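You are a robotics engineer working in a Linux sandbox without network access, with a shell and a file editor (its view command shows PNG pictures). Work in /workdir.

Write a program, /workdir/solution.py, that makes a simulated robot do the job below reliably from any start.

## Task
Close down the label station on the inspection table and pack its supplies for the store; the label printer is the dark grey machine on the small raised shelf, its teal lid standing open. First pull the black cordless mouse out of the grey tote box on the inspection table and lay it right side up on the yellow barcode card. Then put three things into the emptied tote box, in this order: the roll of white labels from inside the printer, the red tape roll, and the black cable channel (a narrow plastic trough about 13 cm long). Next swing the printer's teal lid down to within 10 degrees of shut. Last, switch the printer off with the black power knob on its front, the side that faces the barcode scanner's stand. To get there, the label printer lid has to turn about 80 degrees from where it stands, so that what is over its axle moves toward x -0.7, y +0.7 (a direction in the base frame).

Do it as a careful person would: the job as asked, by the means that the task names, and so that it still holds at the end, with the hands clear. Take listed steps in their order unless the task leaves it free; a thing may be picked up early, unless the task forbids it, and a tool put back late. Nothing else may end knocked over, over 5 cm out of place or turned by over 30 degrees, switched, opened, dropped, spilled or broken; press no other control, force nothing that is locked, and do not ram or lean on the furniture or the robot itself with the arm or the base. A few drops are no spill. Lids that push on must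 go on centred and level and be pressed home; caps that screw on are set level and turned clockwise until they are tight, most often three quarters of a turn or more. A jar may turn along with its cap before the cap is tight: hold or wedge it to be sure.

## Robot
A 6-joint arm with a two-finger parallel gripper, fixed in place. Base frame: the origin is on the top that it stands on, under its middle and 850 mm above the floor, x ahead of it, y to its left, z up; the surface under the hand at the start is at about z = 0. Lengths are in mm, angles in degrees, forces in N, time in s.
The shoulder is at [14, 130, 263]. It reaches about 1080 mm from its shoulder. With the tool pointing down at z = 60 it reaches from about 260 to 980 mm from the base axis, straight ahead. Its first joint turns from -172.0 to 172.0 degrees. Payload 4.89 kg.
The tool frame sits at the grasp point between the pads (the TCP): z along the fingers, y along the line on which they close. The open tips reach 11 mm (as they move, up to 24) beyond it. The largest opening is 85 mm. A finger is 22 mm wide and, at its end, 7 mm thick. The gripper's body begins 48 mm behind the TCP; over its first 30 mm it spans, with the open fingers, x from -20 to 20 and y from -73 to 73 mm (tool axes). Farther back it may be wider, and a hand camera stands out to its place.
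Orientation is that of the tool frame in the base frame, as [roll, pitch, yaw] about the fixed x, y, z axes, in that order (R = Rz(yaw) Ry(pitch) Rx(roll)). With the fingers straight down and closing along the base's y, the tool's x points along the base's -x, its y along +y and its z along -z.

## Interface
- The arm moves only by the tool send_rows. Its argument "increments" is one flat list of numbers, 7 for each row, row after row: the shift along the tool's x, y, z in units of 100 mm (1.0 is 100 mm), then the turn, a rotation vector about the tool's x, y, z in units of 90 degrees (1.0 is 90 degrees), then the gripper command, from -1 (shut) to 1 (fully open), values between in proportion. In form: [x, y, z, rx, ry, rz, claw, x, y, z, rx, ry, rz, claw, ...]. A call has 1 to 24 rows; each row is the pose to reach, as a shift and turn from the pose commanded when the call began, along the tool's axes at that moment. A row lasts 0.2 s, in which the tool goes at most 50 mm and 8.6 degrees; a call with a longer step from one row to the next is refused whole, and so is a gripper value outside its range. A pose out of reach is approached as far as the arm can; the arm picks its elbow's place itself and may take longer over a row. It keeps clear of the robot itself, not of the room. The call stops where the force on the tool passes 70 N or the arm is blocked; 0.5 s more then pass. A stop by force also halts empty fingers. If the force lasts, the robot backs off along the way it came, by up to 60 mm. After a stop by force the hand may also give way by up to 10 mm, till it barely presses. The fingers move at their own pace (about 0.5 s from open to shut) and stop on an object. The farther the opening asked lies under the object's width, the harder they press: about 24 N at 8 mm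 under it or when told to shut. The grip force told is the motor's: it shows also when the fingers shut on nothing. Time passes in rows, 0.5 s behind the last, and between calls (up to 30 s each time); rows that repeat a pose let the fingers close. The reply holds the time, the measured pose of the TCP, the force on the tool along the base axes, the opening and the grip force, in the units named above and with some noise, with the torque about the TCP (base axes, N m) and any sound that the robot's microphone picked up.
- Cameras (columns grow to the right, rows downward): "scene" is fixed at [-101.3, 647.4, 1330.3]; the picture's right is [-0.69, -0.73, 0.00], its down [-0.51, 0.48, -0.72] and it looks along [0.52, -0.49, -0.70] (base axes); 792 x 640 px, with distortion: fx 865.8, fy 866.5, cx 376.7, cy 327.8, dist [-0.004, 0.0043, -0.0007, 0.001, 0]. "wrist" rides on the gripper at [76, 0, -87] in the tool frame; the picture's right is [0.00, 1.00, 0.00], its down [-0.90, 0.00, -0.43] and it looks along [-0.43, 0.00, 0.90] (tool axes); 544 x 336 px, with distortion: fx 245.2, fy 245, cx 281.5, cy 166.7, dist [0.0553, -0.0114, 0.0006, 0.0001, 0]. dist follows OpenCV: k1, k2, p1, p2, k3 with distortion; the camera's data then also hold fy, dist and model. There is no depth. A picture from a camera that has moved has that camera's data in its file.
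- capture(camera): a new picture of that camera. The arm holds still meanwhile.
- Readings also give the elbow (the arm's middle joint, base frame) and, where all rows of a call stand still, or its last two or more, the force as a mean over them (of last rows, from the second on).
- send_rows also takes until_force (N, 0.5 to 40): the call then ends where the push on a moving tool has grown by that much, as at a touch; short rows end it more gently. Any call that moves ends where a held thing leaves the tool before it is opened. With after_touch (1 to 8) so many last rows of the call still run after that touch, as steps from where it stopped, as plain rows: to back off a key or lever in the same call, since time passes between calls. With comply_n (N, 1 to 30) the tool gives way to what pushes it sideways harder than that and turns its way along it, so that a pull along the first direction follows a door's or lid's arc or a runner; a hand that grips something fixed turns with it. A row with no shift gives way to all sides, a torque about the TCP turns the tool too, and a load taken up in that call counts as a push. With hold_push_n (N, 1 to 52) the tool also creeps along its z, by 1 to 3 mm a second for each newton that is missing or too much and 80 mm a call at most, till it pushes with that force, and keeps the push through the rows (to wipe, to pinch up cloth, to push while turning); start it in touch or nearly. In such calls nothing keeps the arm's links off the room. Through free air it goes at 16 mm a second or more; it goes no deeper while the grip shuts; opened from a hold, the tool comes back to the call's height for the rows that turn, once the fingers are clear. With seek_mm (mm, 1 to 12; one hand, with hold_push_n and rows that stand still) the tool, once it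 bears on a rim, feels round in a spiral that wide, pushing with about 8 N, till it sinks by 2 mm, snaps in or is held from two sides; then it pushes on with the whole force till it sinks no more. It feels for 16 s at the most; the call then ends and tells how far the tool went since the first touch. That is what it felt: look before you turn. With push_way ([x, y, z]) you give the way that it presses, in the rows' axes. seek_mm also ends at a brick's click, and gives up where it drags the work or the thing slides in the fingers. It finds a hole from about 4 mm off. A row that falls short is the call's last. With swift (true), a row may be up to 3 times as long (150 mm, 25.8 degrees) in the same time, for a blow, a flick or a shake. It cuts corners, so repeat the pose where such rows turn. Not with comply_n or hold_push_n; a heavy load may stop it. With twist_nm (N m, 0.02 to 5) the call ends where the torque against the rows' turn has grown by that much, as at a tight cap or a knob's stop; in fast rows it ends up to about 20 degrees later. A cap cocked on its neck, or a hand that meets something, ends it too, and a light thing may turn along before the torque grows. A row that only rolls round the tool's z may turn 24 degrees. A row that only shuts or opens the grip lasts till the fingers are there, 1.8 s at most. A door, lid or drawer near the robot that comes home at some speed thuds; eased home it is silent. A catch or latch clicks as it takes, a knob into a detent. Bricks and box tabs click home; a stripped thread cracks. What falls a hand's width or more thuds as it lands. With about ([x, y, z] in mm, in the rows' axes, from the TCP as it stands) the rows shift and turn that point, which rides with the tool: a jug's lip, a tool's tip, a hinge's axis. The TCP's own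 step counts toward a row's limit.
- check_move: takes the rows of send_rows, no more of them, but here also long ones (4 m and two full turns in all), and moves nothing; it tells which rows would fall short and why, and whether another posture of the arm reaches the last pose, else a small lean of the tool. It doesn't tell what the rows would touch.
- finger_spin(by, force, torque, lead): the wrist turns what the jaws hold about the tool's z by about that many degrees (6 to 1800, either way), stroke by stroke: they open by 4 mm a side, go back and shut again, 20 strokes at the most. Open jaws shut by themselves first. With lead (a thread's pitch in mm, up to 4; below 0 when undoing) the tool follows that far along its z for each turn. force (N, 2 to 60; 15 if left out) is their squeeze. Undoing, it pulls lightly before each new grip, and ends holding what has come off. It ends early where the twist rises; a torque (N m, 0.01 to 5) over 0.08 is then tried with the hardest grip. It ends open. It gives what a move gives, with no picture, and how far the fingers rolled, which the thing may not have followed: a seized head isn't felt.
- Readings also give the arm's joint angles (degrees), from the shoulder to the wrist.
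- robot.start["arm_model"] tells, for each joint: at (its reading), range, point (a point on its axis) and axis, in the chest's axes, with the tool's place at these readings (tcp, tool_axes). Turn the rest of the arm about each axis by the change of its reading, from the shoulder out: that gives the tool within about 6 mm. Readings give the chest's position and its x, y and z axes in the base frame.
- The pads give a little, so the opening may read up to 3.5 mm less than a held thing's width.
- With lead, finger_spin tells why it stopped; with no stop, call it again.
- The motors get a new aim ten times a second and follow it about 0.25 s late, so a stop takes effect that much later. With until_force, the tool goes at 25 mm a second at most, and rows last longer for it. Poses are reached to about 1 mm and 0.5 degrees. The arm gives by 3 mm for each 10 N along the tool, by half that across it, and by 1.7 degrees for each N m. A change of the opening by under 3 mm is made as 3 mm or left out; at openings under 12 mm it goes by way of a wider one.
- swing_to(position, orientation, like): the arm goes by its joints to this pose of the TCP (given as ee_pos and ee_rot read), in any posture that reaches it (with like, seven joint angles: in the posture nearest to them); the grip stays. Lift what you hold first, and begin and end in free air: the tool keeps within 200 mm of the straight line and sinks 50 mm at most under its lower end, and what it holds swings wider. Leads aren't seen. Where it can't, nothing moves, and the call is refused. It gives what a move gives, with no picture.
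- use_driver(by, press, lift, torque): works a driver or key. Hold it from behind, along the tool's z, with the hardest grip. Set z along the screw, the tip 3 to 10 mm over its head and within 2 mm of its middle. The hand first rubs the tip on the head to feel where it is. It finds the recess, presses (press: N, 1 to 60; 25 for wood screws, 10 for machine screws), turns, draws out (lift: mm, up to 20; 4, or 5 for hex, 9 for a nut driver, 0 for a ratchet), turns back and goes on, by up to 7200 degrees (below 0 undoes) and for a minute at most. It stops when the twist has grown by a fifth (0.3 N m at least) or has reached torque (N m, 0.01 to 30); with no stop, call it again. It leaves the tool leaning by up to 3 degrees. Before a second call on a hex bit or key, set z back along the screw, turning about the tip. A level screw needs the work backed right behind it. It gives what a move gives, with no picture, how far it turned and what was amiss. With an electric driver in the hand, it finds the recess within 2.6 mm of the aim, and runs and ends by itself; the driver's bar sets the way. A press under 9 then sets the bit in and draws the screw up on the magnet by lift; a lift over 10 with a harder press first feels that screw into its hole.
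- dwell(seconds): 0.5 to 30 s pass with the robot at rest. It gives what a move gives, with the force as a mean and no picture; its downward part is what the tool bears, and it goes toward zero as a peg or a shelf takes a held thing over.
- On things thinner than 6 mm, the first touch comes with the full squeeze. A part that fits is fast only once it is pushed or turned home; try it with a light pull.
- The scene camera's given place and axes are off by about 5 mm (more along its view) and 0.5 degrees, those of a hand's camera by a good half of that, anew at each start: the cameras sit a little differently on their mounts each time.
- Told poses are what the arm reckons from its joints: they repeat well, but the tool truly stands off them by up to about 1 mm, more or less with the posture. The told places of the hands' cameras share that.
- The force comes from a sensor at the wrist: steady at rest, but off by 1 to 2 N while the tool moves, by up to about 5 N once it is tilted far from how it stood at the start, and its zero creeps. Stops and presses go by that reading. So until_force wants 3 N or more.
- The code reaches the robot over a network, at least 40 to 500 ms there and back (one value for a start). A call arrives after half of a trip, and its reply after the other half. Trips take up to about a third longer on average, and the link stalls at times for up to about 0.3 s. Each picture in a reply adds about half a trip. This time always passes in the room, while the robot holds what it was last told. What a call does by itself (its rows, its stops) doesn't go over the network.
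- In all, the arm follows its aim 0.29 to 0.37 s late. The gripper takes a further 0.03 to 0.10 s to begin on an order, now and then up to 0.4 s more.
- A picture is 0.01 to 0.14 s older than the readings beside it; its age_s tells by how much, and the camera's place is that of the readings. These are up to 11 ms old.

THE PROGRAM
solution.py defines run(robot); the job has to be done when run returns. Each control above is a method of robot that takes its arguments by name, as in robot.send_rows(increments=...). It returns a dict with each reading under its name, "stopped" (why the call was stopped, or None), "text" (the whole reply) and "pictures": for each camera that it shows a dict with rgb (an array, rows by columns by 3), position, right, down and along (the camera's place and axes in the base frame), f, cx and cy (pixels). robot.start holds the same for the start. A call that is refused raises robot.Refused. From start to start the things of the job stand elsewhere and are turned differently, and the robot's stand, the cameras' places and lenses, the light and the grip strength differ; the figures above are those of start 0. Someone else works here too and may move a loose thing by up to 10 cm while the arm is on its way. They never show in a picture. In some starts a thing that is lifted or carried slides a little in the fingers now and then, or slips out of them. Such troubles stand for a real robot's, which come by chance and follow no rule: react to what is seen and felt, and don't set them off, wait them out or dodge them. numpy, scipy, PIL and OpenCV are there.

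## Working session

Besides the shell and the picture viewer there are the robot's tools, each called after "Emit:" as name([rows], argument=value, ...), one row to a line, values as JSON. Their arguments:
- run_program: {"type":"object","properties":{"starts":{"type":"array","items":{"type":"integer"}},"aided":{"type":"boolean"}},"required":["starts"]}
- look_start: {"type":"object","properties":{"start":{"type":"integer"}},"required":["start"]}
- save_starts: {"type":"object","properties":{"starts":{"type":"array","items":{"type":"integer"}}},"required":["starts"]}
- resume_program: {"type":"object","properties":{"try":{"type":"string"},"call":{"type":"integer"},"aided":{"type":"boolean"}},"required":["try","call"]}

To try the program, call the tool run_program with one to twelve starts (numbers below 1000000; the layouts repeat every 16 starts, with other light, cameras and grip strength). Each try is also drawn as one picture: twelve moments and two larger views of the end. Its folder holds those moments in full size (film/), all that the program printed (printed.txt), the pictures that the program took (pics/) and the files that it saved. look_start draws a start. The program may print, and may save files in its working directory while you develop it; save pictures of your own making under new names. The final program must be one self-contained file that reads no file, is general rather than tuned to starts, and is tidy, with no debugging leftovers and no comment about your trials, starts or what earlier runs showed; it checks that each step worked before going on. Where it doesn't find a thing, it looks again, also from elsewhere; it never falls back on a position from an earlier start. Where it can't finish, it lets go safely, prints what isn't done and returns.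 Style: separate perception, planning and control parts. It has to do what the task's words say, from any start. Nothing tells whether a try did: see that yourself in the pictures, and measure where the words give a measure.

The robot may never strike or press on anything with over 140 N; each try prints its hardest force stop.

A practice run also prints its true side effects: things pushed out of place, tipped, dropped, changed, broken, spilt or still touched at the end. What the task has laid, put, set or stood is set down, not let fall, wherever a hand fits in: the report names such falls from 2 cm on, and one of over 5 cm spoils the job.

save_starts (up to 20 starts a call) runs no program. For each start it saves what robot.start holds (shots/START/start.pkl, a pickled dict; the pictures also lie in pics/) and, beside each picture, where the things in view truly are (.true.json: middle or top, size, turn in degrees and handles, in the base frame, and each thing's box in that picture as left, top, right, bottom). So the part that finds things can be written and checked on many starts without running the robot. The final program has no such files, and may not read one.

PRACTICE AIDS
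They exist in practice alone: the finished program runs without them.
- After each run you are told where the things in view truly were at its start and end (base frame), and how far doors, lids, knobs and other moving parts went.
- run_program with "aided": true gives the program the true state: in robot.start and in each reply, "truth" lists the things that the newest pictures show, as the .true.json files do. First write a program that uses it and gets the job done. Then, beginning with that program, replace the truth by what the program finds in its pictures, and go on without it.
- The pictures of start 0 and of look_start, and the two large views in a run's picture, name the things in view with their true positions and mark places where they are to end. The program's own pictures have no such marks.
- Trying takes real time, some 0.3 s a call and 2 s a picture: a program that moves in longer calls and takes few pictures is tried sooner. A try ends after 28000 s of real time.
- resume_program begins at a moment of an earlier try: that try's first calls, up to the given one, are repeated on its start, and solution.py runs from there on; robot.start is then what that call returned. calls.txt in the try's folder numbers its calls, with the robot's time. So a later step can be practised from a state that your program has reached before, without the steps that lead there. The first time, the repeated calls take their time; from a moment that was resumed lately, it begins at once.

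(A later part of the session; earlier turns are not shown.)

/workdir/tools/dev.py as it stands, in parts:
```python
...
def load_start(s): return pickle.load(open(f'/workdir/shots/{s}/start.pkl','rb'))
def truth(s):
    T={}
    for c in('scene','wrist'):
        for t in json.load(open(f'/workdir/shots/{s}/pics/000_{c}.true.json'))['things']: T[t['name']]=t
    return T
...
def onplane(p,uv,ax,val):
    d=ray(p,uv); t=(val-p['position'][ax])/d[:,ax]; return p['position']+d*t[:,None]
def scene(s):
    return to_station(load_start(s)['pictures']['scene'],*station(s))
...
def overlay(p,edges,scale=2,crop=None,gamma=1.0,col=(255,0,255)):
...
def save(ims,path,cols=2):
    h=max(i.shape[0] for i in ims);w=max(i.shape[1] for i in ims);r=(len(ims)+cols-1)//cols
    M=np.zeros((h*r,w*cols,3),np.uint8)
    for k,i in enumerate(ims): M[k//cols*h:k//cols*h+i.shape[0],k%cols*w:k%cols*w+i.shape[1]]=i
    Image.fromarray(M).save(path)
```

```bash
cd /workdir; mkdir -p parts; cat > parts/explore_lib.py <<'E'
import numpy as np, cv2, json, time
from scipy.spatial.transform import Rotation as Rot
def unit(v):
    v=np.asarray(v,float); return v/np.linalg.norm(v)
def pose(p,R):
    T=np.eye(4);T[:3,:3]=R;T[:3,3]=p;return T
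def tool(p,z,xh):
    z=unit(z);x=unit(np.asarray(xh,float)-z*np.dot(xh,z));return pose(p,np.c_[x,np.cross(z,x),z])
def rotm(axis,deg): return Rot.from_rotvec(unit(axis)*np.radians(deg)).as_matrix()
CAMP=np.array([76,0,-87.]);CAMA=25.5
def look(c,t,up):
    a=unit(np.subtract(t,c));u=unit(np.asarray(up,float)-a*np.dot(up,a));s,k=np.sin(np.radians(CAMA)),np.cos(np.radians(CAMA))
    z=k*a+s*u;x=k*u-s*a;R=np.c_[x,np.cross(z,x),z];return pose(np.asarray(c)-R@CAMP,R)
def meas(r): return pose(r['ee_pos'],Rot.from_euler('xyz',r['ee_rot'],degrees=True).as_matrix())
class Arm:
    def __init__(s,robot):
        s.r=robot;s.last=robot.start;s.cmd=meas(s.last);s.g=s.last['finger_gap']
    def rows(s,Ts,g=None,**kw):
        if g is not None: s.g=g
        for i in range(0,len(Ts),24):
            ch=Ts[i:i+24];inc=[]
            for T in ch:
                D=np.linalg.inv(s.cmd)@T
                inc+=list(D[:3,3]/100)+list(Rot.from_matrix(D[:3,:3]).as_rotvec()/(np.pi/2))+[float(np.clip(s.g/42.5-1,-1,1))]
            s.last=s.r.send_rows(increments=[float(v) for v in inc],**kw)
            M=meas(s.last);e=M[:3,3]-ch[-1][:3,3];ea=np.degrees(Rot.from_matrix(M[:3,:3].T@ch[-1][:3,:3]).magnitude())
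            print(' t',s.last['t'],'err',e.round(1),round(ea,1),'F',s.last['contact_force'],'M',s.last['moment'],'gap',s.last['finger_gap'],s.last['grasp_force'],'q',s.last['joint angles'],s.last['stopped'],list(s.last.get('pictures',{})))
            if s.last['stopped']:
                print(s.last['text']); s.cmd=M;return False
            s.cmd=ch[-1]
        return True
    def go(s,*goals,g=None,mm=40,deg=7,**kw):
        Ts=[];A=s.cmd
        for B in goals:
            rv=Rot.from_matrix(A[:3,:3].T@B[:3,:3]).as_rotvec()
            n=int(max(np.linalg.norm(B[:3,3]-A[:3,3])/mm,np.degrees(np.linalg.norm(rv))/deg))+1
            for k in range(1,n+1): Ts.append(pose(A[:3,3]+(B[:3,3]-A[:3,3])*k/n,A[:3,:3]@Rot.from_rotvec(rv*k/n).as_matrix()))
            A=B
        return s.rows(Ts+[Ts[-1]],g,**kw)
    def grip(s,g): return s.rows([s.cmd]*3,g)
def station_truth(tr):
    T={t['name']:t for t in tr};a=T['label printer power switch']['axis'];yaw=round(np.degrees(np.arctan2(a[1],a[0]))/45)*45
    R=rotm([0,0,1],yaw);o=np.array(T['label printer power switch']['pivot'])-R@[-150,-70,240];o[2]=0;return pose(o,R)
E
cat > parts/ex1.py <<'E'
def run(robot):
    print(robot.start['truth'] if not isinstance(robot.start['truth'],dict) else robot.start['truth'].keys())
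    S=pose([560,615,0],np.eye(3));a=Arm(robot)
    def see(c,t,up=(-1,0,0),scene=False):
        a.go(S@look(c,t,up));r=robot.capture(camera='wrist')
        if scene: robot.capture(camera='scene')
    see((-350,-330,700),(-200,-300,0))
    print(a.last['text']);print(a.last.keys())
    see((-260,-285,450),(-260,-285,0),scene=True)
    see((-100,-400,560),(50,-300,0))
    see((-150,-330,560),(0,0,330),(0,0,1),scene=True)
    see((-110,-150,500),(0,0,330),(0,0,1))
    see((-200,-60,470),(0,0,330),(0,0,1),scene=True)
    see((-380,-100,420),(-150,-30,270),(0,0,1),scene=True)
    see((-330,-70,330),(-160,-70,240),(0,0,1),scene=True)
    see((-350,-330,500),(-150,-70,260),(0,0,1))
    see((-100,-450,500),(0,0,330),(0,0,1))
    see((0,-350,450),(0,0,330),(0,0,1),scene=True)
    see((50,-450,300),(0,0,200),(0,0,1),scene=True)
E
cat > tools/kin.py <<'E'
import numpy as np
from scipy.spatial.transform import Rotation as Rot
class Kin:
    def __init__(s,start):
        m=start['arm_model'];k=[0,1,3,4,5,6];c=np.array(start['chest position'])
        s.at=np.radians(np.array(m['at'])[k]);s.lim=np.radians(np.array(m['range'])[k]);s.pt=np.array(m['point'])[k]+c;s.ax=np.array(m['axis'])[k];s.ax/=np.linalg.norm(s.ax,axis=1,keepdims=True)
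        s.T0=np.eye(4);s.T0[:3,:3]=Rot.from_matrix(np.array(m['tool_axes']).T).as_matrix();s.T0[:3,3]=np.array(m['tcp'])+c
    def fk(s,q):
        G=np.eye(4);P=[];A=[];Gs=[]
        for i in range(6):
            P.append(G[:3,:3]@s.pt[i]+G[:3,3]);A.append(G[:3,:3]@s.ax[i])
            R=Rot.from_rotvec(s.ax[i]*(q[i]-s.at[i])).as_matrix();H=np.eye(4);H[:3,:3]=R;H[:3,3]=s.pt[i]-R@s.pt[i];G=G@H;Gs.append(G)
        return G@s.T0,np.array(P),np.array(A),Gs
    def ik(s,T,q):
        q=q.copy()
        for it in range(60):
            F,P,A,_=s.fk(q);e=np.r_[T[:3,3]-F[:3,3],300*Rot.from_matrix(T[:3,:3]@F[:3,:3].T).as_rotvec()]
            if np.linalg.norm(e)<.3: return q
            J=np.r_[np.cross(A,F[:3,3]-P).T,300*A.T];d=np.linalg.solve(J.T@J+25*np.eye(6),J.T@e);q+=d*min(1,.3/np.abs(d).max())
        return None
E
cat > tools/fake.py <<'E'
import sys,pickle,numpy as np
sys.path.insert(0,'/workdir/tools')
from kin import *
class Fake:
    class Refused(Exception): pass
    def __init__(s,n):
        s.start=pickle.load(open(f'/workdir/shots/{n}/start.pkl','rb'));s.k=Kin(s.start);s.q=s.k.at.copy();s.T=s.k.T0.copy()
        import dev; s.start['truth']=list(dev.truth(n).values())
    def send_rows(s,increments,**kw):
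        T0=s.T
        for r in np.reshape(increments,(-1,7)):
            D=np.eye(4);D[:3,3]=r[:3]*100;D[:3,:3]=Rot.from_rotvec(r[3:6]*np.pi/2).as_matrix();s.T=T0@D;q=s.k.ik(s.T,s.q)
            if q is None: print('UNREACH',s.T[:3,3].round())
            else:
                if (q<s.k.lim[:,0]).any() or (q>s.k.lim[:,1]).any(): print('LIMIT',np.degrees(q).round())
                s.q=q
        d=dict(s.start);d.update(ee_pos=s.T[:3,3],ee_rot=Rot.from_matrix(s.T[:3,:3]).as_euler('xyz',degrees=True));d['joint angles']=np.degrees(s.q).round();d['text']='';return d
    def capture(s,camera): return s.start
if __name__=='__main__':
    g={};exec(open('/workdir/solution.py').read(),g);g['run'](Fake(int(sys.argv[1])))
E
cat parts/explore_lib.py parts/ex1.py > solution.py; python3 tools/fake.py 1 | cut -c1-200 | sed 's/F.*q/q/'
```

```text
[{'name': 'cordless mouse', 'centre': [300.0, 330.0, 21.0], 'size': [60.0, 110.0, 34.0], 'yaw': 180.0, 'tilt': 0, 'foot_top_z': [4.0, 38.0], 'box': [275, 82, 311, 103]}, {'name': 'route card', 'centre
 t 0.0 err [-0.4  0.3  0.1] 0.1 q [ 27. -13.  76.  53.  82.  25.] None ['scene', 'wrist']

dict_keys(['stopped', 'text', 't', 'ee_pos', 'ee_rot', 'contact_force', 'moment', 'finger_gap', 'grasp_force', 'joint angles', 'elbow', 'chest position', 'chest axes', 'pictures', 'arm_model', 'truth'
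 t 0.0 err [-0.3  0.5  0.1] 0.1 q [ 26.   1. 102.  80.  79.  24.] None ['scene', 'wrist']
 t 0.0 err [-0.3  0.7  0.2] 0.1 q [ 6.  4. 82. 76. 79.  4.] None ['scene', 'wrist']
 t 0.0 err [-0.4  0.6  0.2] 0.1 q [  1.  -2. 138. 210.  26. 166.] None ['scene', 'wrist']
 t 0.0 err [-0.6  0.7  0.3] 0.1 q [ 31.  17. 121. 210.  68. 173.] None ['scene', 'wrist']
LIMIT [ 36.  19. 121. 214.  79. 176.]
LIMIT [ 41.  21. 120. 217.  90. 179.]
LIMIT [ 46.  24. 118. 218. 101. 182.]
LIMIT [ 51.  27. 114. 219. 112. 184.]
LIMIT [ 56.  30. 110. 219. 122. 186.]
LIMIT [ 60.  34. 106. 218. 132. 188.]
LIMIT [ 60.  34. 106. 218. 132. 188.]
 t 0.0 err [-0.7  0.6  0.2] 0.1 q [ 60.  34. 106. 218. 132. 188.] None ['scene', 'wrist']
LIMIT [ 63.  33. 109. 221. 135. 188.]
LIMIT [ 66.  33. 112. 223. 139. 189.]
LIMIT [ 70.  34. 114. 226. 142. 189.]
LIMIT [ 74.  34. 116. 228. 146. 190.]
LIMIT [ 78.  35. 117. 229. 150. 191.]
LIMIT [ 78.  35. 117. 229. 150. 191.]
 t 0.0 err [-0.6  0.4  0.1] 0.1 q [ 78.  35. 117. 229. 150. 191.] None ['scene', 'wrist']
LIMIT [ 77.  41. 112. 232. 155. 191.]
LIMIT [ 76.  48. 107. 234. 160. 190.]
LIMIT [ 75.  54. 100. 235. 164. 188.]
LIMIT [ 75.  54. 100. 235. 164. 188.]
 t 0.0 err [-0.6  0.5  0.2] 0.1 q [ 75.  54. 100. 235. 164. 188.] None ['scene', 'wrist']
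LIMIT [ 74.  48. 111. 240. 157. 187.]
LIMIT [ 72.  41. 120. 243. 148. 186.]
LIMIT [ 69.  35. 129. 246. 139. 185.]
LIMIT [ 65.  28. 138. 247. 129. 184.]
LIMIT [ 60.  20. 146. 247. 117. 183.]
LIMIT [ 51.  10. 153. 244. 102. 181.]
LIMIT [ 38.  -5. 160. 235.  82. 178.]
LIMIT [ 16. -31. 165. 211.  54. 172.]
LIMIT [ 16. -31. 165. 211.  54. 172.]
 t 0.0 err [-0.4  0.4  0.1] 0.1 q [ 16. -31. 165. 211.  54. 172.] None ['scene', 'wrist']
LIMIT [ -2. -31. 166. 209.  33. 167.]
LIMIT [-11. -21. 164. 215.  20. 164.]
LIMIT [-18.  13. 139. 263.   2. 201.]
LIMIT [-18.   7. 116. 336.   4. 303.]
LIMIT [-18.  10. 110. 347.   8. 316.]
LIMIT [-18.  10. 110. 347.   8. 316.]
 t 0.0 err [-0.3  0.6  0.2] 0.1 q [-18.  10. 110. 347.   8. 316.] None ['scene', 'wrist']
LIMIT [-13.  19. 104. 336.   7. 303.]
LIMIT [ -9.  26.  98. 327.   6. 293.]
LIMIT [ -5.  33.  92. 321.   7. 286.]
LIMIT [ -2.  39.  85. 317.   7. 284.]
LIMIT [ -2.  39.  85. 317.   7. 284.]
 t 0.0 err [-0.4  0.8  0.3] 0.1 q [ -2.  39.  85. 317.   7. 284.] None ['scene', 'wrist']
LIMIT [ -4.  39.  85. 336.   9. 302.]
LIMIT [ -5.  40.  86. 347.  12. 312.]
LIMIT [ -7.  43.  86. 355.  15. 317.]
LIMIT [ -9.  46.  85. 360.  18. 321.]
LIMIT [-10.  50.  83. 364.  21. 323.]
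LIMIT [-10.  50.  83. 364.  21. 323.]
 t 0.0 err [-0.2  0.8  0.3] 0.1 q [-10.  50.  83. 364.  21. 323.] None ['scene', 'wrist']
```

```bash
cd /workdir; cat > /tmp/t.py <<'E'
import sys; sys.path.insert(0,'/workdir/tools')
from dev import *
np.set_printoptions(precision=0,suppress=True)
p=load_start(2)['pictures']['scene']
print('mast foot',onplane(p,[(622,515)],2,0), onplane(p,[(622,515)],2,100))
for uv in[(622,515),(685,180),(700,80),(665,90)]:
    print(onplane(p,[uv],1,-150),onplane(p,[uv],1,-200))
p=load_start(8)['pictures']['scene'];print('mast foot8',onplane(p,[(780,545)],2,0),onplane(p,[(780,545)],2,100))
p=load_start(4)['pictures']['scene'];print('mast foot4',onplane(p,[(770,580)],2,0),onplane(p,[(770,580)],2,100))
p=scene(2);print('beam',onplane(p,[(130,40),(790,48),(130,5)],0,-130))
p=scene(0);print('post',onplane(p,[(30,30),(50,30)],0,-150))
save([overlay(scene(2),[],2)],'view/a.png',1)
E
python3 /tmp/t.py
```

```text
mast foot [[-118. -234.    0.]] [[ -84. -132.  100.]]
[[ -90. -150.   82.]] [[-106. -200.   34.]]
[[ -80. -150.  755.]] [[ -96. -200.  734.]]
[[ -73. -150.  902.]] [[ -89. -200.  887.]]
[[ -28. -150.  887.]] [[ -42. -200.  872.]]
mast foot8 [[-105. -230.    0.]] [[ -89. -156.  100.]]
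mast foot4 [[-117. -284.    0.]] [[ -89. -183.  100.]]
beam [[-130.  170.  886.]
 [-130. -892.  885.]
 [-130.  162.  941.]]
post [[-150.  172.  856.]
 [-150.  147.  856.]]
```

View /workdir/view/a.png

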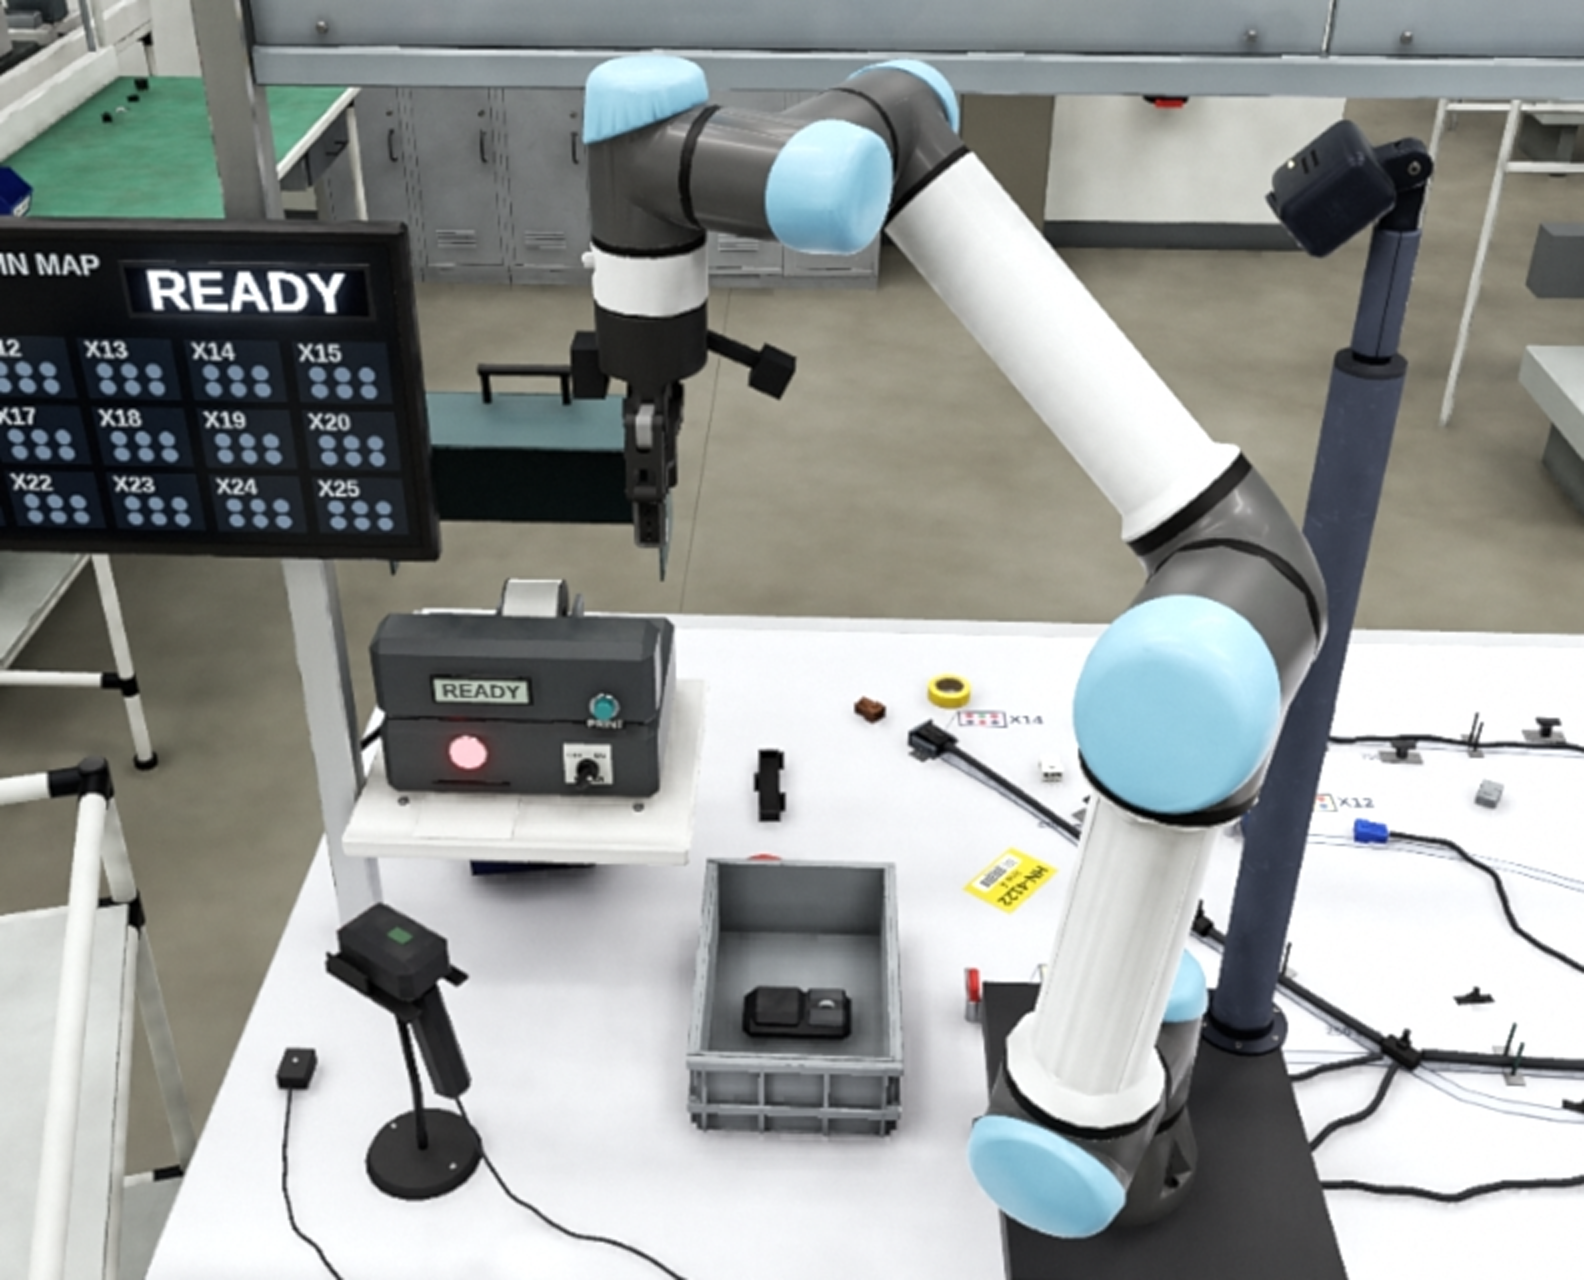

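```bash
cd /workdir; cat > parts/a_geom.py <<'E'
import cv2
import numpy as np
from scipy import ndimage, optimize
from scipy.spatial.transform import Rotation

# ======================================================================================
# Geometry (lengths in mm, angles in degrees, poses as 4 x 4 matrices in the base frame)
# ======================================================================================

EX, EY, EZ = np.eye(3)


def unit(v):
    v = np.asarray(v, float)
    return v / np.linalg.norm(v, axis=-1, keepdims=True)


def turn(axis, degrees):
    return Rotation.from_rotvec(unit(axis) * np.radians(degrees)).as_matrix()


def pose(position, rotation=np.eye(3)):
    t = np.eye(4)
    t[:3, :3], t[:3, 3] = rotation, position
    return t


def upright(position, yaw):
    return pose(position, turn(EZ, yaw))


def yaw_of(t):
    return np.degrees(np.arctan2(t[1, 0], t[0, 0]))


def place(t, points):
    return np.asarray(points, float) @ t[:3, :3].T + t[:3, 3]


def inverse(t):
    return pose(-t[:3, :3].T @ t[:3, 3], t[:3, :3].T)


def shifted(t, offset):
    return pose(t[:3, 3] + offset, t[:3, :3])


def backed(t, distance):
    """The tool pose drawn back along its own fingers."""
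    return shifted(t, -distance * t[:3, 2])


def swung(point, axis, degrees):
    """The motion that turns things about a line."""
    r = turn(axis, degrees)
    return pose(point - r @ point, r)


def tool_pose(position, pointing, closing):
    z = unit(pointing)
    y = unit(closing - z * np.dot(closing, z))
    return pose(position, np.column_stack([np.cross(y, z), y, z]))


def separation(a, b):
    """Distance and angle between two poses."""
    cosine = (np.trace(a[:3, :3].T @ b[:3, :3]) - 1) / 2
    return np.linalg.norm(a[:3, 3] - b[:3, 3]), np.degrees(np.arccos(np.clip(cosine, -1, 1)))


def line(a, b, step=20.0, step_turn=5.0):
    """Poses on the straight way from a (left out) to b."""
    distance, angle = separation(a, b)
    n = max(1, int(np.ceil(max(distance / step, angle / step_turn))))
    vector = Rotation.from_matrix(a[:3, :3].T @ b[:3, :3]).as_rotvec()
    return [pose(a[:3, 3] + s * (b[:3, 3] - a[:3, 3]), a[:3, :3] @ Rotation.from_rotvec(s * vector).as_matrix())
            for s in np.arange(1, n + 1) / n]


def polyline(poses, step=20.0, step_turn=5.0):
    return [t for a, b in zip(poses, poses[1:]) for t in line(a, b, step, step_turn)]


def wrap(angle, period=360.0):
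    return (angle + period / 2) % period - period / 2


E
cat > parts/c_kin.py <<'E'
# ======================================================================================
# Planning: the arm's kinematics and shape, the room, and free paths
# ======================================================================================

class Kinematics:
    """Closed-form model of the six-joint arm, measured from the robot's own description."""

    def __init__(self, start):
        model = start["arm_model"]
        joints = [0, 1, 3, 4, 5, 6]
        chest = np.array(start["chest position"])
        points = np.array(model["point"])[joints] + chest
        self.limits = np.array(model["range"])[joints] + [4, -4]
        self.limits[2, 0] = 14
        self.origin = points[0]
        self.upper_side = np.linalg.norm(points[1] - points[0])
        side = (points[1] - points[0]) / self.upper_side
        self.fore_side, self.wrist_side = (points[[2, 4]] - points[0]) @ side
        flat = points - np.outer((points - points[0]) @ side, side)
        self.upper, self.fore = np.linalg.norm(np.diff(flat[1:4], axis=0), axis=1)
        along, tcp = -np.array(model["axis"][5]), np.array(model["tcp"]) + chest
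        self.offset = (tcp - points[4]) @ along
        self.hand = np.linalg.norm(tcp - points[4] - self.offset * along)

    def links(self, q):
        """For rows of joint angles: side axis, elbow, wrist, wrist axis, tool rotation and TCP."""
        q = np.radians(np.atleast_2d(q)).T[..., None]
        out = np.cos(q[0]) * EX + np.sin(q[0]) * EY
        side = np.cross(EZ, out)
        elbow = self.origin + self.upper * (np.sin(q[1]) * out + np.cos(q[1]) * EZ)
        wrist = elbow + self.fore * (np.sin(q[1] + q[2]) * out + np.cos(q[1] + q[2]) * EZ)
        pitch = q[1] + q[2] - q[3]
        axis = np.cos(pitch) * out - np.sin(pitch) * EZ
        z = -np.sin(q[4]) * (np.sin(pitch) * out + np.cos(pitch) * EZ) + np.cos(q[4]) * side
        x = -np.cos(q[5]) * axis - np.sin(q[5]) * np.cross(z, axis)
        tcp = wrist + self.wrist_side * side + self.offset * axis + self.hand * z
        return side, elbow, wrist, axis, np.stack([x, np.cross(z, x), z], axis=-1), tcp

    def forward(self, q):
        *_, rotations, tcps = self.links(q)
        return [pose(p, r) for p, r in zip(tcps, rotations)]

    def solve(self, poses):
        """Joint angles for poses; a row of NaN where one is out of reach or the wrist is near its dead point."""
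        t = np.asarray(poses).reshape(-1, 4, 4)
        x, z = t[:, :3, 0], t[:, :3, 2]
        centre = t[:, :3, 3] - self.hand * z - self.origin
        with np.errstate(invalid="ignore", divide="ignore"):
            q1 = np.arctan2(centre[:, 1], centre[:, 0]) - np.arcsin(self.wrist_side / np.hypot(*centre[:, :2].T))
            out = np.outer(np.cos(q1), EX) + np.outer(np.sin(q1), EY)
            q5 = np.arccos(np.sum(z * np.cross(EZ, out), axis=1))
            pitch = np.arctan2(-np.sum(z * out, axis=1), -z[:, 2])
            axis = np.cos(pitch)[:, None] * out - np.outer(np.sin(pitch), EZ)
            q6 = np.arctan2(-np.sum(x * np.cross(z, axis), axis=1), -np.sum(x * axis, axis=1))
            wrist = centre - self.offset * axis
            r, h = np.sum(wrist * out, axis=1), wrist[:, 2]
            q3 = np.arccos((r * r + h * h - self.upper ** 2 - self.fore ** 2) / (2 * self.upper * self.fore))
            q2 = np.arctan2(r, h) - np.arctan2(self.fore * np.sin(q3), self.upper + self.fore * np.cos(q3))
        q = np.degrees(np.column_stack([q1, q2, q3, q2 + q3 - pitch, q5, q6]))
        q[~self.allowed(q)] = np.nan
        return q

    def allowed(self, q):
        return np.all((q >= self.limits[:, 0]) & (q <= self.limits[:, 1]), axis=1) & (np.abs(q[:, 4] - 90) < 72)

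    def arm_balls(self, q):
        """Centres (postures x balls x 3) and radii of balls that cover the arm's links."""
        side, elbow, wrist, axis, rotation, tcp = self.links(q)
        balls = [(self.origin + s * (elbow - self.origin) + self.upper_side * side, 52)
                 for s in np.linspace(0.15, 0.9, 7)]
        balls += [(elbow + s * side, 68) for s in (10, 70, 130, 160)]
        balls += [(elbow + s * (wrist - elbow) + self.fore_side * side, 46) for s in np.linspace(0.15, 0.9, 8)]
        balls += [(wrist + s * side, 48) for s in (-20, 25, 75)]
        balls += [(wrist + self.wrist_side * side + s * axis, 48) for s in (-20, 15, 55)]
        balls += [(tcp - s * rotation[:, :, 2], 45) for s in (265, 235, 205, 175)]
        return np.stack([b[0] for b in balls], axis=1), np.array([b[1] for b in balls], float)


def hand_balls(gap):
    """Balls (x, y, z, radius in the tool frame) that cover the gripper and its camera."""
    balls = [(0, 0, -148, 41), (0, 0, -122, 41), (0, 0, -90, 36), (0, 0, -68, 24),
             (-42, 0, -135, 22), (-42, 0, -112, 22), (55, 0, -118, 13), (83, 0, -99, 23)]
    half, reach = gap / 2, 13 * (1 - (gap / 85) ** 2)
    for s in (-1, 1):
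        balls += [(x, s * (half + 4), z + reach, 6) for x in (-6, 6) for z in (6, -4, -14, -24)]
        balls += [(0, s * (half + 14), -34 + reach, 14), (0, s * (half + 17), -52 + reach, 15),
                  (0, s * (half + 17), -70 + reach, 16), (0, s * (half / 2 + 30), -88, 18)]
    return np.array(balls, float)


def block(frame, low, high):
    """An obstacle: the pose of a box's middle and its half sizes."""
    low, high = np.array(low, float), np.array(high, float)
    return frame @ pose((low + high) / 2), (high - low) / 2


class Planner:
    """Finds postures and paths that keep the arm, the hand and its load clear of a list of blocks."""

    TRAVEL_CLEARANCE = 22.0
    ROBOT_MAST = block(np.eye(4), (-150, -215, 0), (-25, -105, 960))
    ROBOT_STAND = block(np.eye(4), (-160, -210, 0), (165, 125, 105))
    ROBOT_TRUNK = block(np.eye(4), (-15, -75, 0), (135, 75, 335))
    TABLE = block(np.eye(4), (-2000, -2000, -200), (2000, 2000, 0))

    def __init__(self, kinematics):
        self.kin = kinematics
        self.random = np.random.default_rng(0)
        self.blocks, self.hand = [], hand_balls(85)

    def clearance(self, q, blocks=None, hand=None):
        """For rows of joint angles: the least distance to anything (negative inside, -1000 for no posture)."""
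        q = np.atleast_2d(q)
        hand = self.hand if hand is None else hand
        valid = self.kin.allowed(q)
        result = np.full(len(q), -1000.0)
        if not valid.any():
            return result
        *_, rotation, tcp = self.kin.links(q[valid])
        arm, arm_radii = self.kin.arm_balls(q[valid])
        centres = np.concatenate([arm, tcp[:, None] + hand[:, :3] @ rotation.transpose(0, 2, 1)], axis=1)
        radii = np.r_[arm_radii, hand[:, 3]]
        least = np.full(len(centres), 1000.0)
        room = [(b, 0) for b in (self.blocks if blocks is None else blocks)]
        for (frame, half), first in room + [(self.ROBOT_MAST, 0), (self.ROBOT_STAND, 7), (self.ROBOT_TRUNK, 17)]:
            d = np.abs((centres[:, first:] - frame[:3, 3]) @ frame[:3, :3]) - half
            distance = np.linalg.norm(np.maximum(d, 0), axis=2) + np.minimum(d.max(axis=2), 0)
            least = np.minimum(least, (distance - radii[first:]).min(axis=1))
        for links, first in ((slice(0, 7), 19), (slice(11, 19), 29)):
            apart = np.linalg.norm(centres[:, links, None] - centres[:, None, first:], axis=3)
            least = np.minimum(least, (apart - radii[links, None] - radii[first:]).min(axis=(1, 2)) + 10)
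        result[valid] = least
        return result

    def pose_clearance(self, poses, blocks=None, hand=None):
        """The least clearance along consecutive poses; -1000 where the arm can't follow them."""
        q = self.kin.solve(poses)
        if np.isnan(q).any() or (len(q) > 1 and np.abs(np.diff(q, axis=0)).max() > 45):
            return -1000.0
        return self.clearance(q, blocks, hand).min()

    @staticmethod
    def between(a, b, step=1.5):
        n = int(np.abs((b - a) * [1, 1, 0.8, 0.5, 0.5, 0.3]).max() / step) + 2
        return np.linspace(a, b, n)

    def route(self, start, goal):
        """Joint angles along a free way from start to goal, or None."""
        ends = np.array([start, goal])
        slack = np.minimum(self.clearance(ends) - 1, self.TRAVEL_CLEARANCE)
        if slack[1] < -5:
            return None

        def free(a, b):
            q = self.between(a, b)
            away = np.abs((q[:, None] - ends) * [1, 1, 0.8, 0.5, 0.5, 0.3]).max(axis=2)
            needed = np.minimum(slack + 1.5 * np.maximum(away - 3, 0), self.TRAVEL_CLEARANCE).min(axis=1)
            return np.all(self.clearance(q) >= needed)

        corners = self._corners(start, goal, free)
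        if corners is None:
            return None
        return np.concatenate([self.between(a, b, 0.5)[1:] for a, b in zip(corners, corners[1:])])

    def _corners(self, start, goal, free):
        if free(start, goal):
            return [start, goal]
        a, b = self.kin.forward([start, goal])
        for back, rise in ((0, 60), (60, 30), (0, 130), (120, 60), (0, 220)):
            qa, qb = self.kin.solve([shifted(backed(t, back), rise * EZ) for t in (a, b)])
            for way in ([start, qa, goal], [start, qb, goal], [start, qa, qb, goal]):
                if not np.isnan(way).any() and all(free(p, q) for p, q in zip(way, way[1:])):
                    return way
        way = self._search(start, goal, free)
        if way is not None:
            for _ in range(3):
                way = self._shortened([q for p, r in zip(way, way[1:]) for q in (p, (p + r) / 2)] + [goal], free)
        return way

    def _search(self, start, goal, free):
        """Two random trees grow toward each other in joint space."""
        trees = [([start], [-1]), ([goal], [-1])]
        spread = np.array([30, 35, 35, 45, 35, 45])
        low = np.maximum(np.minimum(start, goal) - spread, self.kin.limits[:, 0])
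        high = np.minimum(np.maximum(start, goal) + spread, self.kin.limits[:, 1])

        def extend(tree, target, stride):
            nearest = int(np.argmin(np.linalg.norm(np.array(tree[0]) - target, axis=1)))
            step = target - tree[0][nearest]
            new = tree[0][nearest] + step * min(1, stride / max(np.linalg.norm(step), 1e-6))
            if not free(tree[0][nearest], new):
                return False
            tree[0].append(new)
            tree[1].append(nearest)
            return True

        def branch(tree):
            nodes, k = [], len(tree[0]) - 1
            while k >= 0:
                nodes.append(tree[0][k])
                k = tree[1][k]
            return nodes

        for k in range(2500):
            this, other = trees[k % 2], trees[1 - k % 2]
            if extend(this, self.random.uniform(low, high), self.random.uniform(8, 35)):
                if extend(other, this[0][-1], np.inf):
                    return branch(trees[0])[::-1] + branch(trees[1])[1:]
        return None

    @staticmethod
    def _shortened(way, free):
        short, k = [way[0]], 0
        while k < len(way) - 1:
            k = next((j for j in range(len(way) - 1, k + 1, -1) if free(way[k], way[j])), k + 1)
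            short.append(way[k])
        return short


E
cat > parts/exlib2.py <<'E'
CAMP=np.array([76,0,-87.]);CAMA=25.5
def look(c,t,up):
    a=unit(np.subtract(t,c));u=unit(np.asarray(up,float)-a*np.dot(up,a));s,k=np.sin(np.radians(CAMA)),np.cos(np.radians(CAMA))
    z=k*a+s*u;x=k*u-s*a;R=np.c_[x,np.cross(z,x),z];return pose(np.asarray(c)-R@CAMP,R)
def meas(r): return pose(r['ee_pos'],Rotation.from_euler('xyz',r['ee_rot'],degrees=True).as_matrix())
def room0(S):
    return [Planner.TABLE,block(S,(-215,40,470),(-120,600,815)),block(S,(-165,155,0),(-90,220,1200)),block(S,(-200,-1500,870),(-60,220,1200)),
      block(S,(-205,-185,110),(100,195,160)),block(S,(-175,-150,150),(90,150,365)),block(S,(-30,-150,360),(95,150,600)),block(S,(-415,-395,0),(-100,-175,100)),block(S,(-540,-30,0),(-370,150,285))]
class XArm:
    def __init__(s,robot):
        s.r=robot;s.last=robot.start;s.cmd=meas(s.last);s.g=s.last['finger_gap'];s.kin=Kinematics(robot.start);s.pl=Planner(s.kin)
    def rows(s,Ts,g=None,**kw):
        if g is not None: s.g=g
        for i in range(0,len(Ts),24):
            ch=Ts[i:i+24];inc=[]
            for T in ch:
                D=inverse(s.cmd)@T
                inc+=list(D[:3,3]/100)+list(Rotation.from_matrix(D[:3,:3]).as_rotvec()/(np.pi/2))+[float(np.clip(s.g/42.5-1,-1,1))]
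            s.last=s.r.send_rows(increments=[float(v) for v in inc],**kw)
            M=meas(s.last);e=M[:3,3]-ch[-1][:3,3];ea=separation(M,ch[-1])[1]
            q=np.delete(s.last['joint angles'],2)
            print(' t',s.last['t'],'err',e.round(1),round(ea,1),'F',s.last['contact_force'],'M',s.last['moment'],'gap',s.last['finger_gap'],s.last['grasp_force'],'q',q.round(),'fk',np.round(separation(s.kin.forward(q)[0],M),1),s.last['stopped'],list(s.last.get('pictures',{})))
            if s.last['stopped']:
                print(s.last['text']); s.cmd=M;return False
            s.cmd=ch[-1]
        return True
    def go(s,*goals,g=None,mm=40,deg=7,**kw):
        Ts=polyline([s.cmd,*goals],mm,deg)
        return s.rows(Ts+[Ts[-1]],g,**kw)
    def travel(s,goal,g=None):
        qs=s.kin.solve([s.cmd,goal]);print('goal q',qs[1].round(),'clear',s.pl.clearance(qs).round())
        if np.isnan(qs).any(): return False
        way=s.pl.route(*qs)
        if way is None: print('NO ROUTE');return False
        P=s.kin.forward(way);Ts=[];A=s.cmd
        for a,b in zip(P,P[1:]):
            d,an=separation(A,b)
            if d>42 or an>7.5: Ts.append(a);A=a
        return s.rows(Ts+[goal,goal],g)
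    def grip(s,g): return s.rows([s.cmd]*3,g)
def station_truth(tr):
    T={t['name']:t for t in tr};a=T['label printer power switch']['axis'];yaw=round(np.degrees(np.arctan2(a[1],a[0]))/45)*45
    R=turn([0,0,1],yaw);o=np.array(T['label printer power switch']['pivot'])-R@[-150,-70,240];o[2]=0;return pose(o,R)
E
cat > parts/ex1.py <<'E'
def run(robot):
    S=station_truth(robot.start['truth']);a=XArm(robot);a.pl.blocks=room0(S)
    def see(c,t,scene=False):
        d=unit(np.subtract(t,c));best=None
        u0=unit(np.cross(d,[0.01,1,0]));u1=np.cross(d,u0)
        for k in range(0,360,15):
            T=S@look(c,t,np.cos(np.radians(k))*u0+np.sin(np.radians(k))*u1);q=a.kin.solve(T)
            sc=min(a.pl.clearance(q)[0],40)-abs(np.nan_to_num(q[0,5]))/20
            if best is None or sc>best[0]: best=(sc,T)
        print('see',c,t,round(best[0]))
        if best[0]>5 and a.travel(best[1]):
            if 'wrist' not in a.last.get('pictures',{}): robot.capture(camera='wrist')
            if scene and 'scene' not in a.last.get('pictures',{}): robot.capture(camera='scene')
    see((-350,-330,600),(-200,-300,0))
    print(a.last['text']);print(a.last.keys())
    see((-260,-285,300),(-260,-285,0),scene=True)
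    see((-100,-400,450),(50,-300,0))
    see((-150,-330,520),(0,0,330),scene=True)
    see((-140,-150,520),(0,0,330))
    see((-190,-60,500),(0,0,330),scene=True)
    see((-350,-100,420),(-150,-30,270),scene=True)
    see((-330,-70,330),(-160,-70,240),scene=True)
    see((-330,-160,270),(-160,-70,240),scene=True)
    see((-300,-300,350),(-150,-70,260))
    see((-100,-450,500),(0,0,330))
    see((0,-300,450),(0,0,330),scene=True)
    see((30,-280,370),(0,0,330))
    see((0,-450,300),(0,0,200),scene=True)
    see((-300,-450,600),(-150,100,700))
    see((-100,-450,550),(-150,100,700))
E
cat parts/a_geom.py parts/c_kin.py parts/exlib2.py parts/ex1.py > solution.py; time python3 tools/fake.py 1 | cut -c1-200 | sed 's/F.*q/q/'
```

```text
see (-350, -330, 600) (-200, -300, 0) 36
goal q [  5. -45. 116.  81.  63.  79.] clear [29. 48.]Traceback (most recent call last):
  File "/workdir/tools/fake.py", line 20, in <module>
    g={};exec(open('/workdir/solution.py').read(),g);g['run'](Fake(int(sys.argv[1])))
                                                     ~~~~~~~~^^^^^^^^^^^^^^^^^^^^^^^^
  File "<string>", line 363, in run
  File "<string>", line 360, in see
  File "<string>", line 345, in travel
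  File "<string>", line 328, in rows
  File "<string>", line 127, in forward
  File "<string>", line 122, in links
IndexError: index 5 is out of bounds for axis 0 with size 5

real	0m1.071s
user	0m1.099s
sys	0m0.069s
```

```bash
cd /workdir; sed -i "s/d\['joint angles'\]=np.degrees(s.q).round()/d['joint angles']=np.insert(np.degrees(s.q).round(1),2,0)/" tools/fake.py; time python3 tools/fake.py 1 | cut -c1-200 | sed 's/F.*q/q/'
```

```text
see (-350, -330, 600) (-200, -300, 0) 36
goal q [  5. -45. 116.  81.  63.  79.] clear [29. 48.]
 t 0.0 err [-0.3  0.3  0.1] 0.1 q [  5. -45. 116.  81.  63.  79.] fk [0.3 0. ] None ['scene', 'wrist']
 t 0.0 err [-0.3  0.3  0.1] 0.1 q [  5. -45. 116.  81.  63.  79.] fk [0.3 0. ] None ['scene', 'wrist']

dict_keys(['stopped', 'text', 't', 'ee_pos', 'ee_rot', 'contact_force', 'moment', 'finger_gap', 'grasp_force', 'joint angles', 'elbow', 'chest position', 'chest axes', 'pictures', 'arm_model', 'truth'
see (-260, -285, 300) (-260, -285, 0) 39
goal q [ 29.  13. 113. 101.  84.  14.] clear [48. 55.]
 t 0.0 err [-0.3  0.5  0.1] 0.1 q [ 30.  13. 113. 101.  84.  14.] fk [0.9 0.1] None ['scene', 'wrist']
see (-100, -400, 450) (50, -300, 0) 40
goal q [ 7.  4. 98. 96. 78.  2.] clear [55. 97.]
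 t 0.0 err [-0.2  0.7  0.2] 0.1 q [ 7.  4. 98. 96. 78.  2.] fk [0.6 0.1] None ['scene', 'wrist']
see (-150, -330, 520) (0, 0, 330) 40
goal q [  3.  -5. 108. 100.  31.  -2.] clear [97. 54.]
 t 0.0 err [-0.5  0.6  0.2] 0.1 q [  3.  -5. 108. 100.  31.  -2.] fk [0.3 0.1] None ['scene', 'wrist']
see (-140, -150, 520) (0, 0, 330) 33
goal q [ 53.  13.  98. 153. 119. -78.] clear [54. 37.]
 t 0.0 err [-0.7  0.6  0.3] 0.1 q [ 53.  13.  98. 153. 119. -78.] fk [0.4 0. ] None ['scene', 'wrist']
 t 0.0 err [-0.7  0.6  0.3] 0.1 q [ 53.  13.  98. 153. 119. -78.] fk [0.4 0. ] None ['scene', 'wrist']
see (-190, -60, 500) (0, 0, 330) 33
goal q [ 41.  11.  92. 137.  86.  60.] clear [37. 36.]
 t 0.0 err [-0.7  0.6  0.3] 0.1 q [ 42.  11.  92. 137.  86.  60.] fk [0.5 0. ] None ['scene', 'wrist']
see (-350, -100, 420) (-150, -30, 270) 40
goal q [ 72.  19.  93. 118. 137.  -2.] clear [36. 58.]
 t 0.0 err [-0.7  0.4  0.2] 0.1 q [ 72.  19.  93. 118. 137.  -2.] fk [0.2 0. ] None ['scene', 'wrist']
see (-330, -70, 330) (-160, -70, 240) 26
goal q [ 66.  38. 125. 235. 132. 141.] clear [58. 33.]
 t 0.0 err [-0.6  0.5  0.2] 0.1 q [ 67.  26. 117. 202. 133. 111.] fk [0.4 0. ] None ['scene', 'wrist']
 t 0.0 err [-0.5  0.5  0.2] 0.1 q [ 66.  38. 125. 234. 132. 141.] fk [0.2 0. ] None ['scene', 'wrist']
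see (-330, -160, 270) (-160, -70, 240) 30
goal q [ 68.  26. 120. 191. 139.  -9.] clear [33. 31.]
 t 0.0 err [-0.6  0.5  0.2] 0.1 q [ 68.  24. 121. 198. 137.  36.] fk [0.5 0.1] None ['scene', 'wrist']
 t 0.0 err [-0.6  0.5  0.2] 0.1 q [ 68.  26. 120. 191. 139.  -9.] fk [0.4 0. ] None ['scene', 'wrist']
see (-300, -300, 350) (-150, -70, 260) 39
goal q [  8.  -7. 149. 170.  28.  23.] clear [31. 45.]
 t 0.0 err [-0.4  0.5  0.2] 0.1 q [  8.  -7. 148. 170.  28.  23.] fk [0.6 0.1] None ['scene', 'wrist']
see (-100, -450, 500) (0, 0, 330) 38
goal q [-15.   9. 100.  25.  21. -38.] clear [ 45. 114.]
 t 0.0 err [-0.3  0.7  0.2] 0.1 q [-15.   9. 100.  25.  21. -38.] fk [0.5 0.1] None ['scene', 'wrist']
see (0, -300, 450) (0, 0, 330) 33
goal q [   5.   34.  114.  239.   18. -150.] clear [114.  42.]
 t 0.0 err [-0.3  0.9  0.3] 0.1 q [  -4.   23.  108.  145.   19. -101.] fk [0.4 0. ] None ['scene', 'wrist']
 t 0.0 err [-0.5  0.7  0.3] 0.1 q [   5.   34.  114.  239.   18. -150.] fk [0.4 0.1] None ['scene', 'wrist']
see (30, -280, 370) (0, 0, 330) 6
goal q [   9.   46.  106.  259.   25. -110.] clear [42. 11.]
 t 0.0 err [-0.5  0.8  0.3] 0.1 q [   9.   46.  106.  259.   25. -110.] fk [0.5 0.1] None ['scene', 'wrist']
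see (0, -450, 300) (0, 0, 200) 38
goal q [-11.  46.  91.   9.  21. -48.] clear [ 11. 117.]
 t 0.0 err [-0.2  0.9  0.3] 0.1 q [ -6.  44.  98. 115.  25. -68.] fk [0.7 0. ] None ['scene', 'wrist']
 t 0.0 err [-0.2  0.8  0.3] 0.1 q [-11.  46.  91.   9.  21. -48.] fk [0.5 0. ] None ['scene', 'wrist']
see (-300, -450, 600) (-150, 100, 700) 36
goal q [-17.  -9. 134. -50.  36. -88.] clear [117.  68.]
 t 0.0 err [-0.4  0.4  0.1] 0.1 q [-17.  -9. 134. -50.  36. -88.] fk [0.3 0.1] None ['scene', 'wrist']
see (-100, -450, 550) (-150, 100, 700) 37
goal q [ -6.  23. 106. -44.  41. -69.] clear [ 68. 124.]
 t 0.0 err [-0.4  0.6  0.2] 0.1 q [ -6.  23. 106. -44.  41. -69.] fk [0.5 0. ] None ['scene', 'wrist']
real	0m1.392s
user	0m1.570s
sys	0m0.029s
```

Emit:
run_program(starts=[1], aided=true)

```text
start 1: the program ran to its end; ended at 94 s after 46 calls; force stops 0; side effects: none; picture: runs/003_start1/film.png
truly, at the start (base frame, mm): cordless mouse middle [300.0, 330.0, 21.0], turned 180.0 degrees; route card middle [404.0, 6.0, 0.0], turned -108.0 degrees; label roll middle [560.0, 615.0, 324.0], turned -90.0 degrees; order 4107 tote box top [300.0, 330.0, 4.0], turned 180.0 degrees; tape roll middle [596.0, 212.0, 10.0], turned -55.0 degrees; cable channel middle [674.0, 374.0, 12.0], turned 119.0 degrees; label printer lid middle [597.0, 615.0, 493.0], turned to 85.0 degrees (shut 0.0, open 85.0); label printer power switch middle [398.0, 545.0, 240.0], turned to 90.0 degrees (shut 0.0, open 90.0)
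truly, at the end (base frame, mm): cordless mouse middle [300.0, 330.0, 21.0], turned 180.0 degrees; route card middle [404.0, 6.0, 0.0], turned -108.0 degrees; label roll middle [560.0, 615.0, 324.0], turned -90.0 degrees; order 4107 tote box top [300.0, 330.0, 4.0], turned 180.0 degrees; tape roll middle [596.0, 212.0, 10.0], turned -55.0 degrees; cable channel middle [674.0, 374.0, 12.0], turned 119.0 degrees; label printer lid middle [597.0, 615.0, 493.0], turned to 85.0 degrees (shut 0.0, open 85.0); label printer power switch middle [398.0, 545.0, 240.0], turned to 90.0 degrees (shut 0.0, open 90.0); label printer print button middle [403.0, 525.0, 315.0], slid to -0.0 (shut 0.0, open 5.0)
truly, parts that move: label printer lid turns from 0 (shut) to 85 (open) degrees: 85 at the start, 85 to 85 on the way, 85 at the end; label printer power switch turns from 0 (shut) to 90 (open) degrees: 90 at the start, 90 to 90 on the way, 90 at the end; label printer print button slides from 0 (shut) to 5 (open) mm: -0 at the start, -0 to -0 on the way, -0 at the end; grey holder clamp turns from 0 (shut) to 90 (open) degrees: 0 at the start, 0 to 0 on the way, 0 at the end
 [-0.5  0.6  0.1] 0.2 F [-0.2, -1.3, -1.0] M [0.09, -0.12, 0.1] gap 85.1 0.0 q [ 66.  38. 125. 235. 132. 141.] fk [0.4 0.1] None []
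see (-330, -160, 270) (-160, -70, 240) 30
goal q [ 68.  26. 120. 191. 139.  -9.] clear [33. 31.]
 t 51.4 err [-0.4 -0.4  0.3] 0.2 F [-0.6, -0.7, -0.4] M [0.06, -0.07, 0.02] gap 85.1 0.0 q [ 68.  24. 121. 198. 137.  36.] fk [0.9 0.1] None []
 t 54.3 err [-0.1  0.4  0.1] 0.3 F [-0.1, -0.8, -0.6] M [0.08, -0.06, 0.06] gap 85.1 0.1 q [ 68.  26. 120. 191. 139.  -8.] fk [0.8 0.1] None []
see (-300, -300, 350) (-150, -70, 260) 39
goal q [  8.  -7. 149. 170.  28.  23.] clear [31. 45.]
 t 59.8 err [-0.1  0.9  0.7] 0.3 F [-0.3, -0.7, -2.6] M [0.35, -0.04, -0.07] gap 85.1 0.0 q [  8.  -7. 148. 170.  28.  22.] fk [0.3 0.1] None []
see (-100, -450, 500) (0, 0, 330) 38
goal q [-15.   9. 100.  25.  21. -38.] clear [ 45. 114.]
 t 63.0 err [ 0.  -0.   0.4] 0.1 F [-0.2, -1.0, -3.5] M [0.44, 0.06, -0.09] gap 85.1 0.0 q [-15.   9. 100.  25.  21. -38.] fk [0.3 0. ] None []
see (0, -300, 450) (0, 0, 330) 33
goal q [   5.   34.  114.  239.   18. -150.] clear [114.  42.]
 t 69.0 err [-0.5  1.6 -0. ] 0.2 F [-0.4, -0.7, -2.9] M [0.38, -0.07, -0.08] gap 85.1 0.0 q [  -4.   23.  108.  146.   19. -100.] fk [0.3 0.1] None []
 t 73.8 err [-0.4  0.8  0.3] 0.2 F [-0.2, -1.1, -3.4] M [0.43, -0.09, -0.03] gap 85.1 0.0 q [   5.   34.  114.  238.   18. -151.] fk [0.9 0.2] None []
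see (30, -280, 370) (0, 0, 330) 6
goal q [   9.   46.  106.  259.   25. -110.] clear [42. 11.]
 t 76.3 err [-0.3  1.1  0.2] 0.2 F [-0.3, -1.2, -3.1] M [0.35, -0.09, -0.06] gap 85.1 0.1 q [   9.   46.  106.  258.   25. -111.] fk [0.3 0.1] None []
see (0, -450, 300) (0, 0, 200) 38
goal q [-11.  46.  91.   9.  21. -48.] clear [ 11. 117.]
 t 82.3 err [0.5 0.7 0.3] 0.1 F [0.4, 0.3, -2.5] M [0.25, 0.08, 0.04] gap 85.1 0.1 q [ -6.  44.  98. 115.  25. -69.] fk [0.5 0. ] None []
 t 87.0 err [-0.4  1.1  0. ] 0.2 F [-0.3, -1.1, -4.7] M [0.56, 0.07, -0.09] gap 85.1 0.0 q [-11.  46.  91.  10.  20. -48.] fk [0.5 0.1] None []
see (-300, -450, 600) (-150, 100, 700) 36
goal q [-17.  -9. 134. -50.  36. -88.] clear [117.  68.]
 t 91.1 err [ 0.3  0.4 -0.7] 0.2 F [0.3, -2.2, -5.3] M [0.34, -0.16, 0.04] gap 85.1 0.1 q [-17.  -9. 134. -50.  36. -88.] fk [0.5 0.1] None []
see (-100, -450, 550) (-150, 100, 700) 37
goal q [ -6.  23. 106. -44.  41. -69.] clear [ 68. 124.]
 t 93.3 err [-0.   0.6 -0.2] 0.2 F [-0.1, -2.7, -5.6] M [0.28, 0.01, -0.06] gap 85.1 0.0 q [ -6.  24. 106. -44.  41. -69.] fk [0.4 0. ] None []
```

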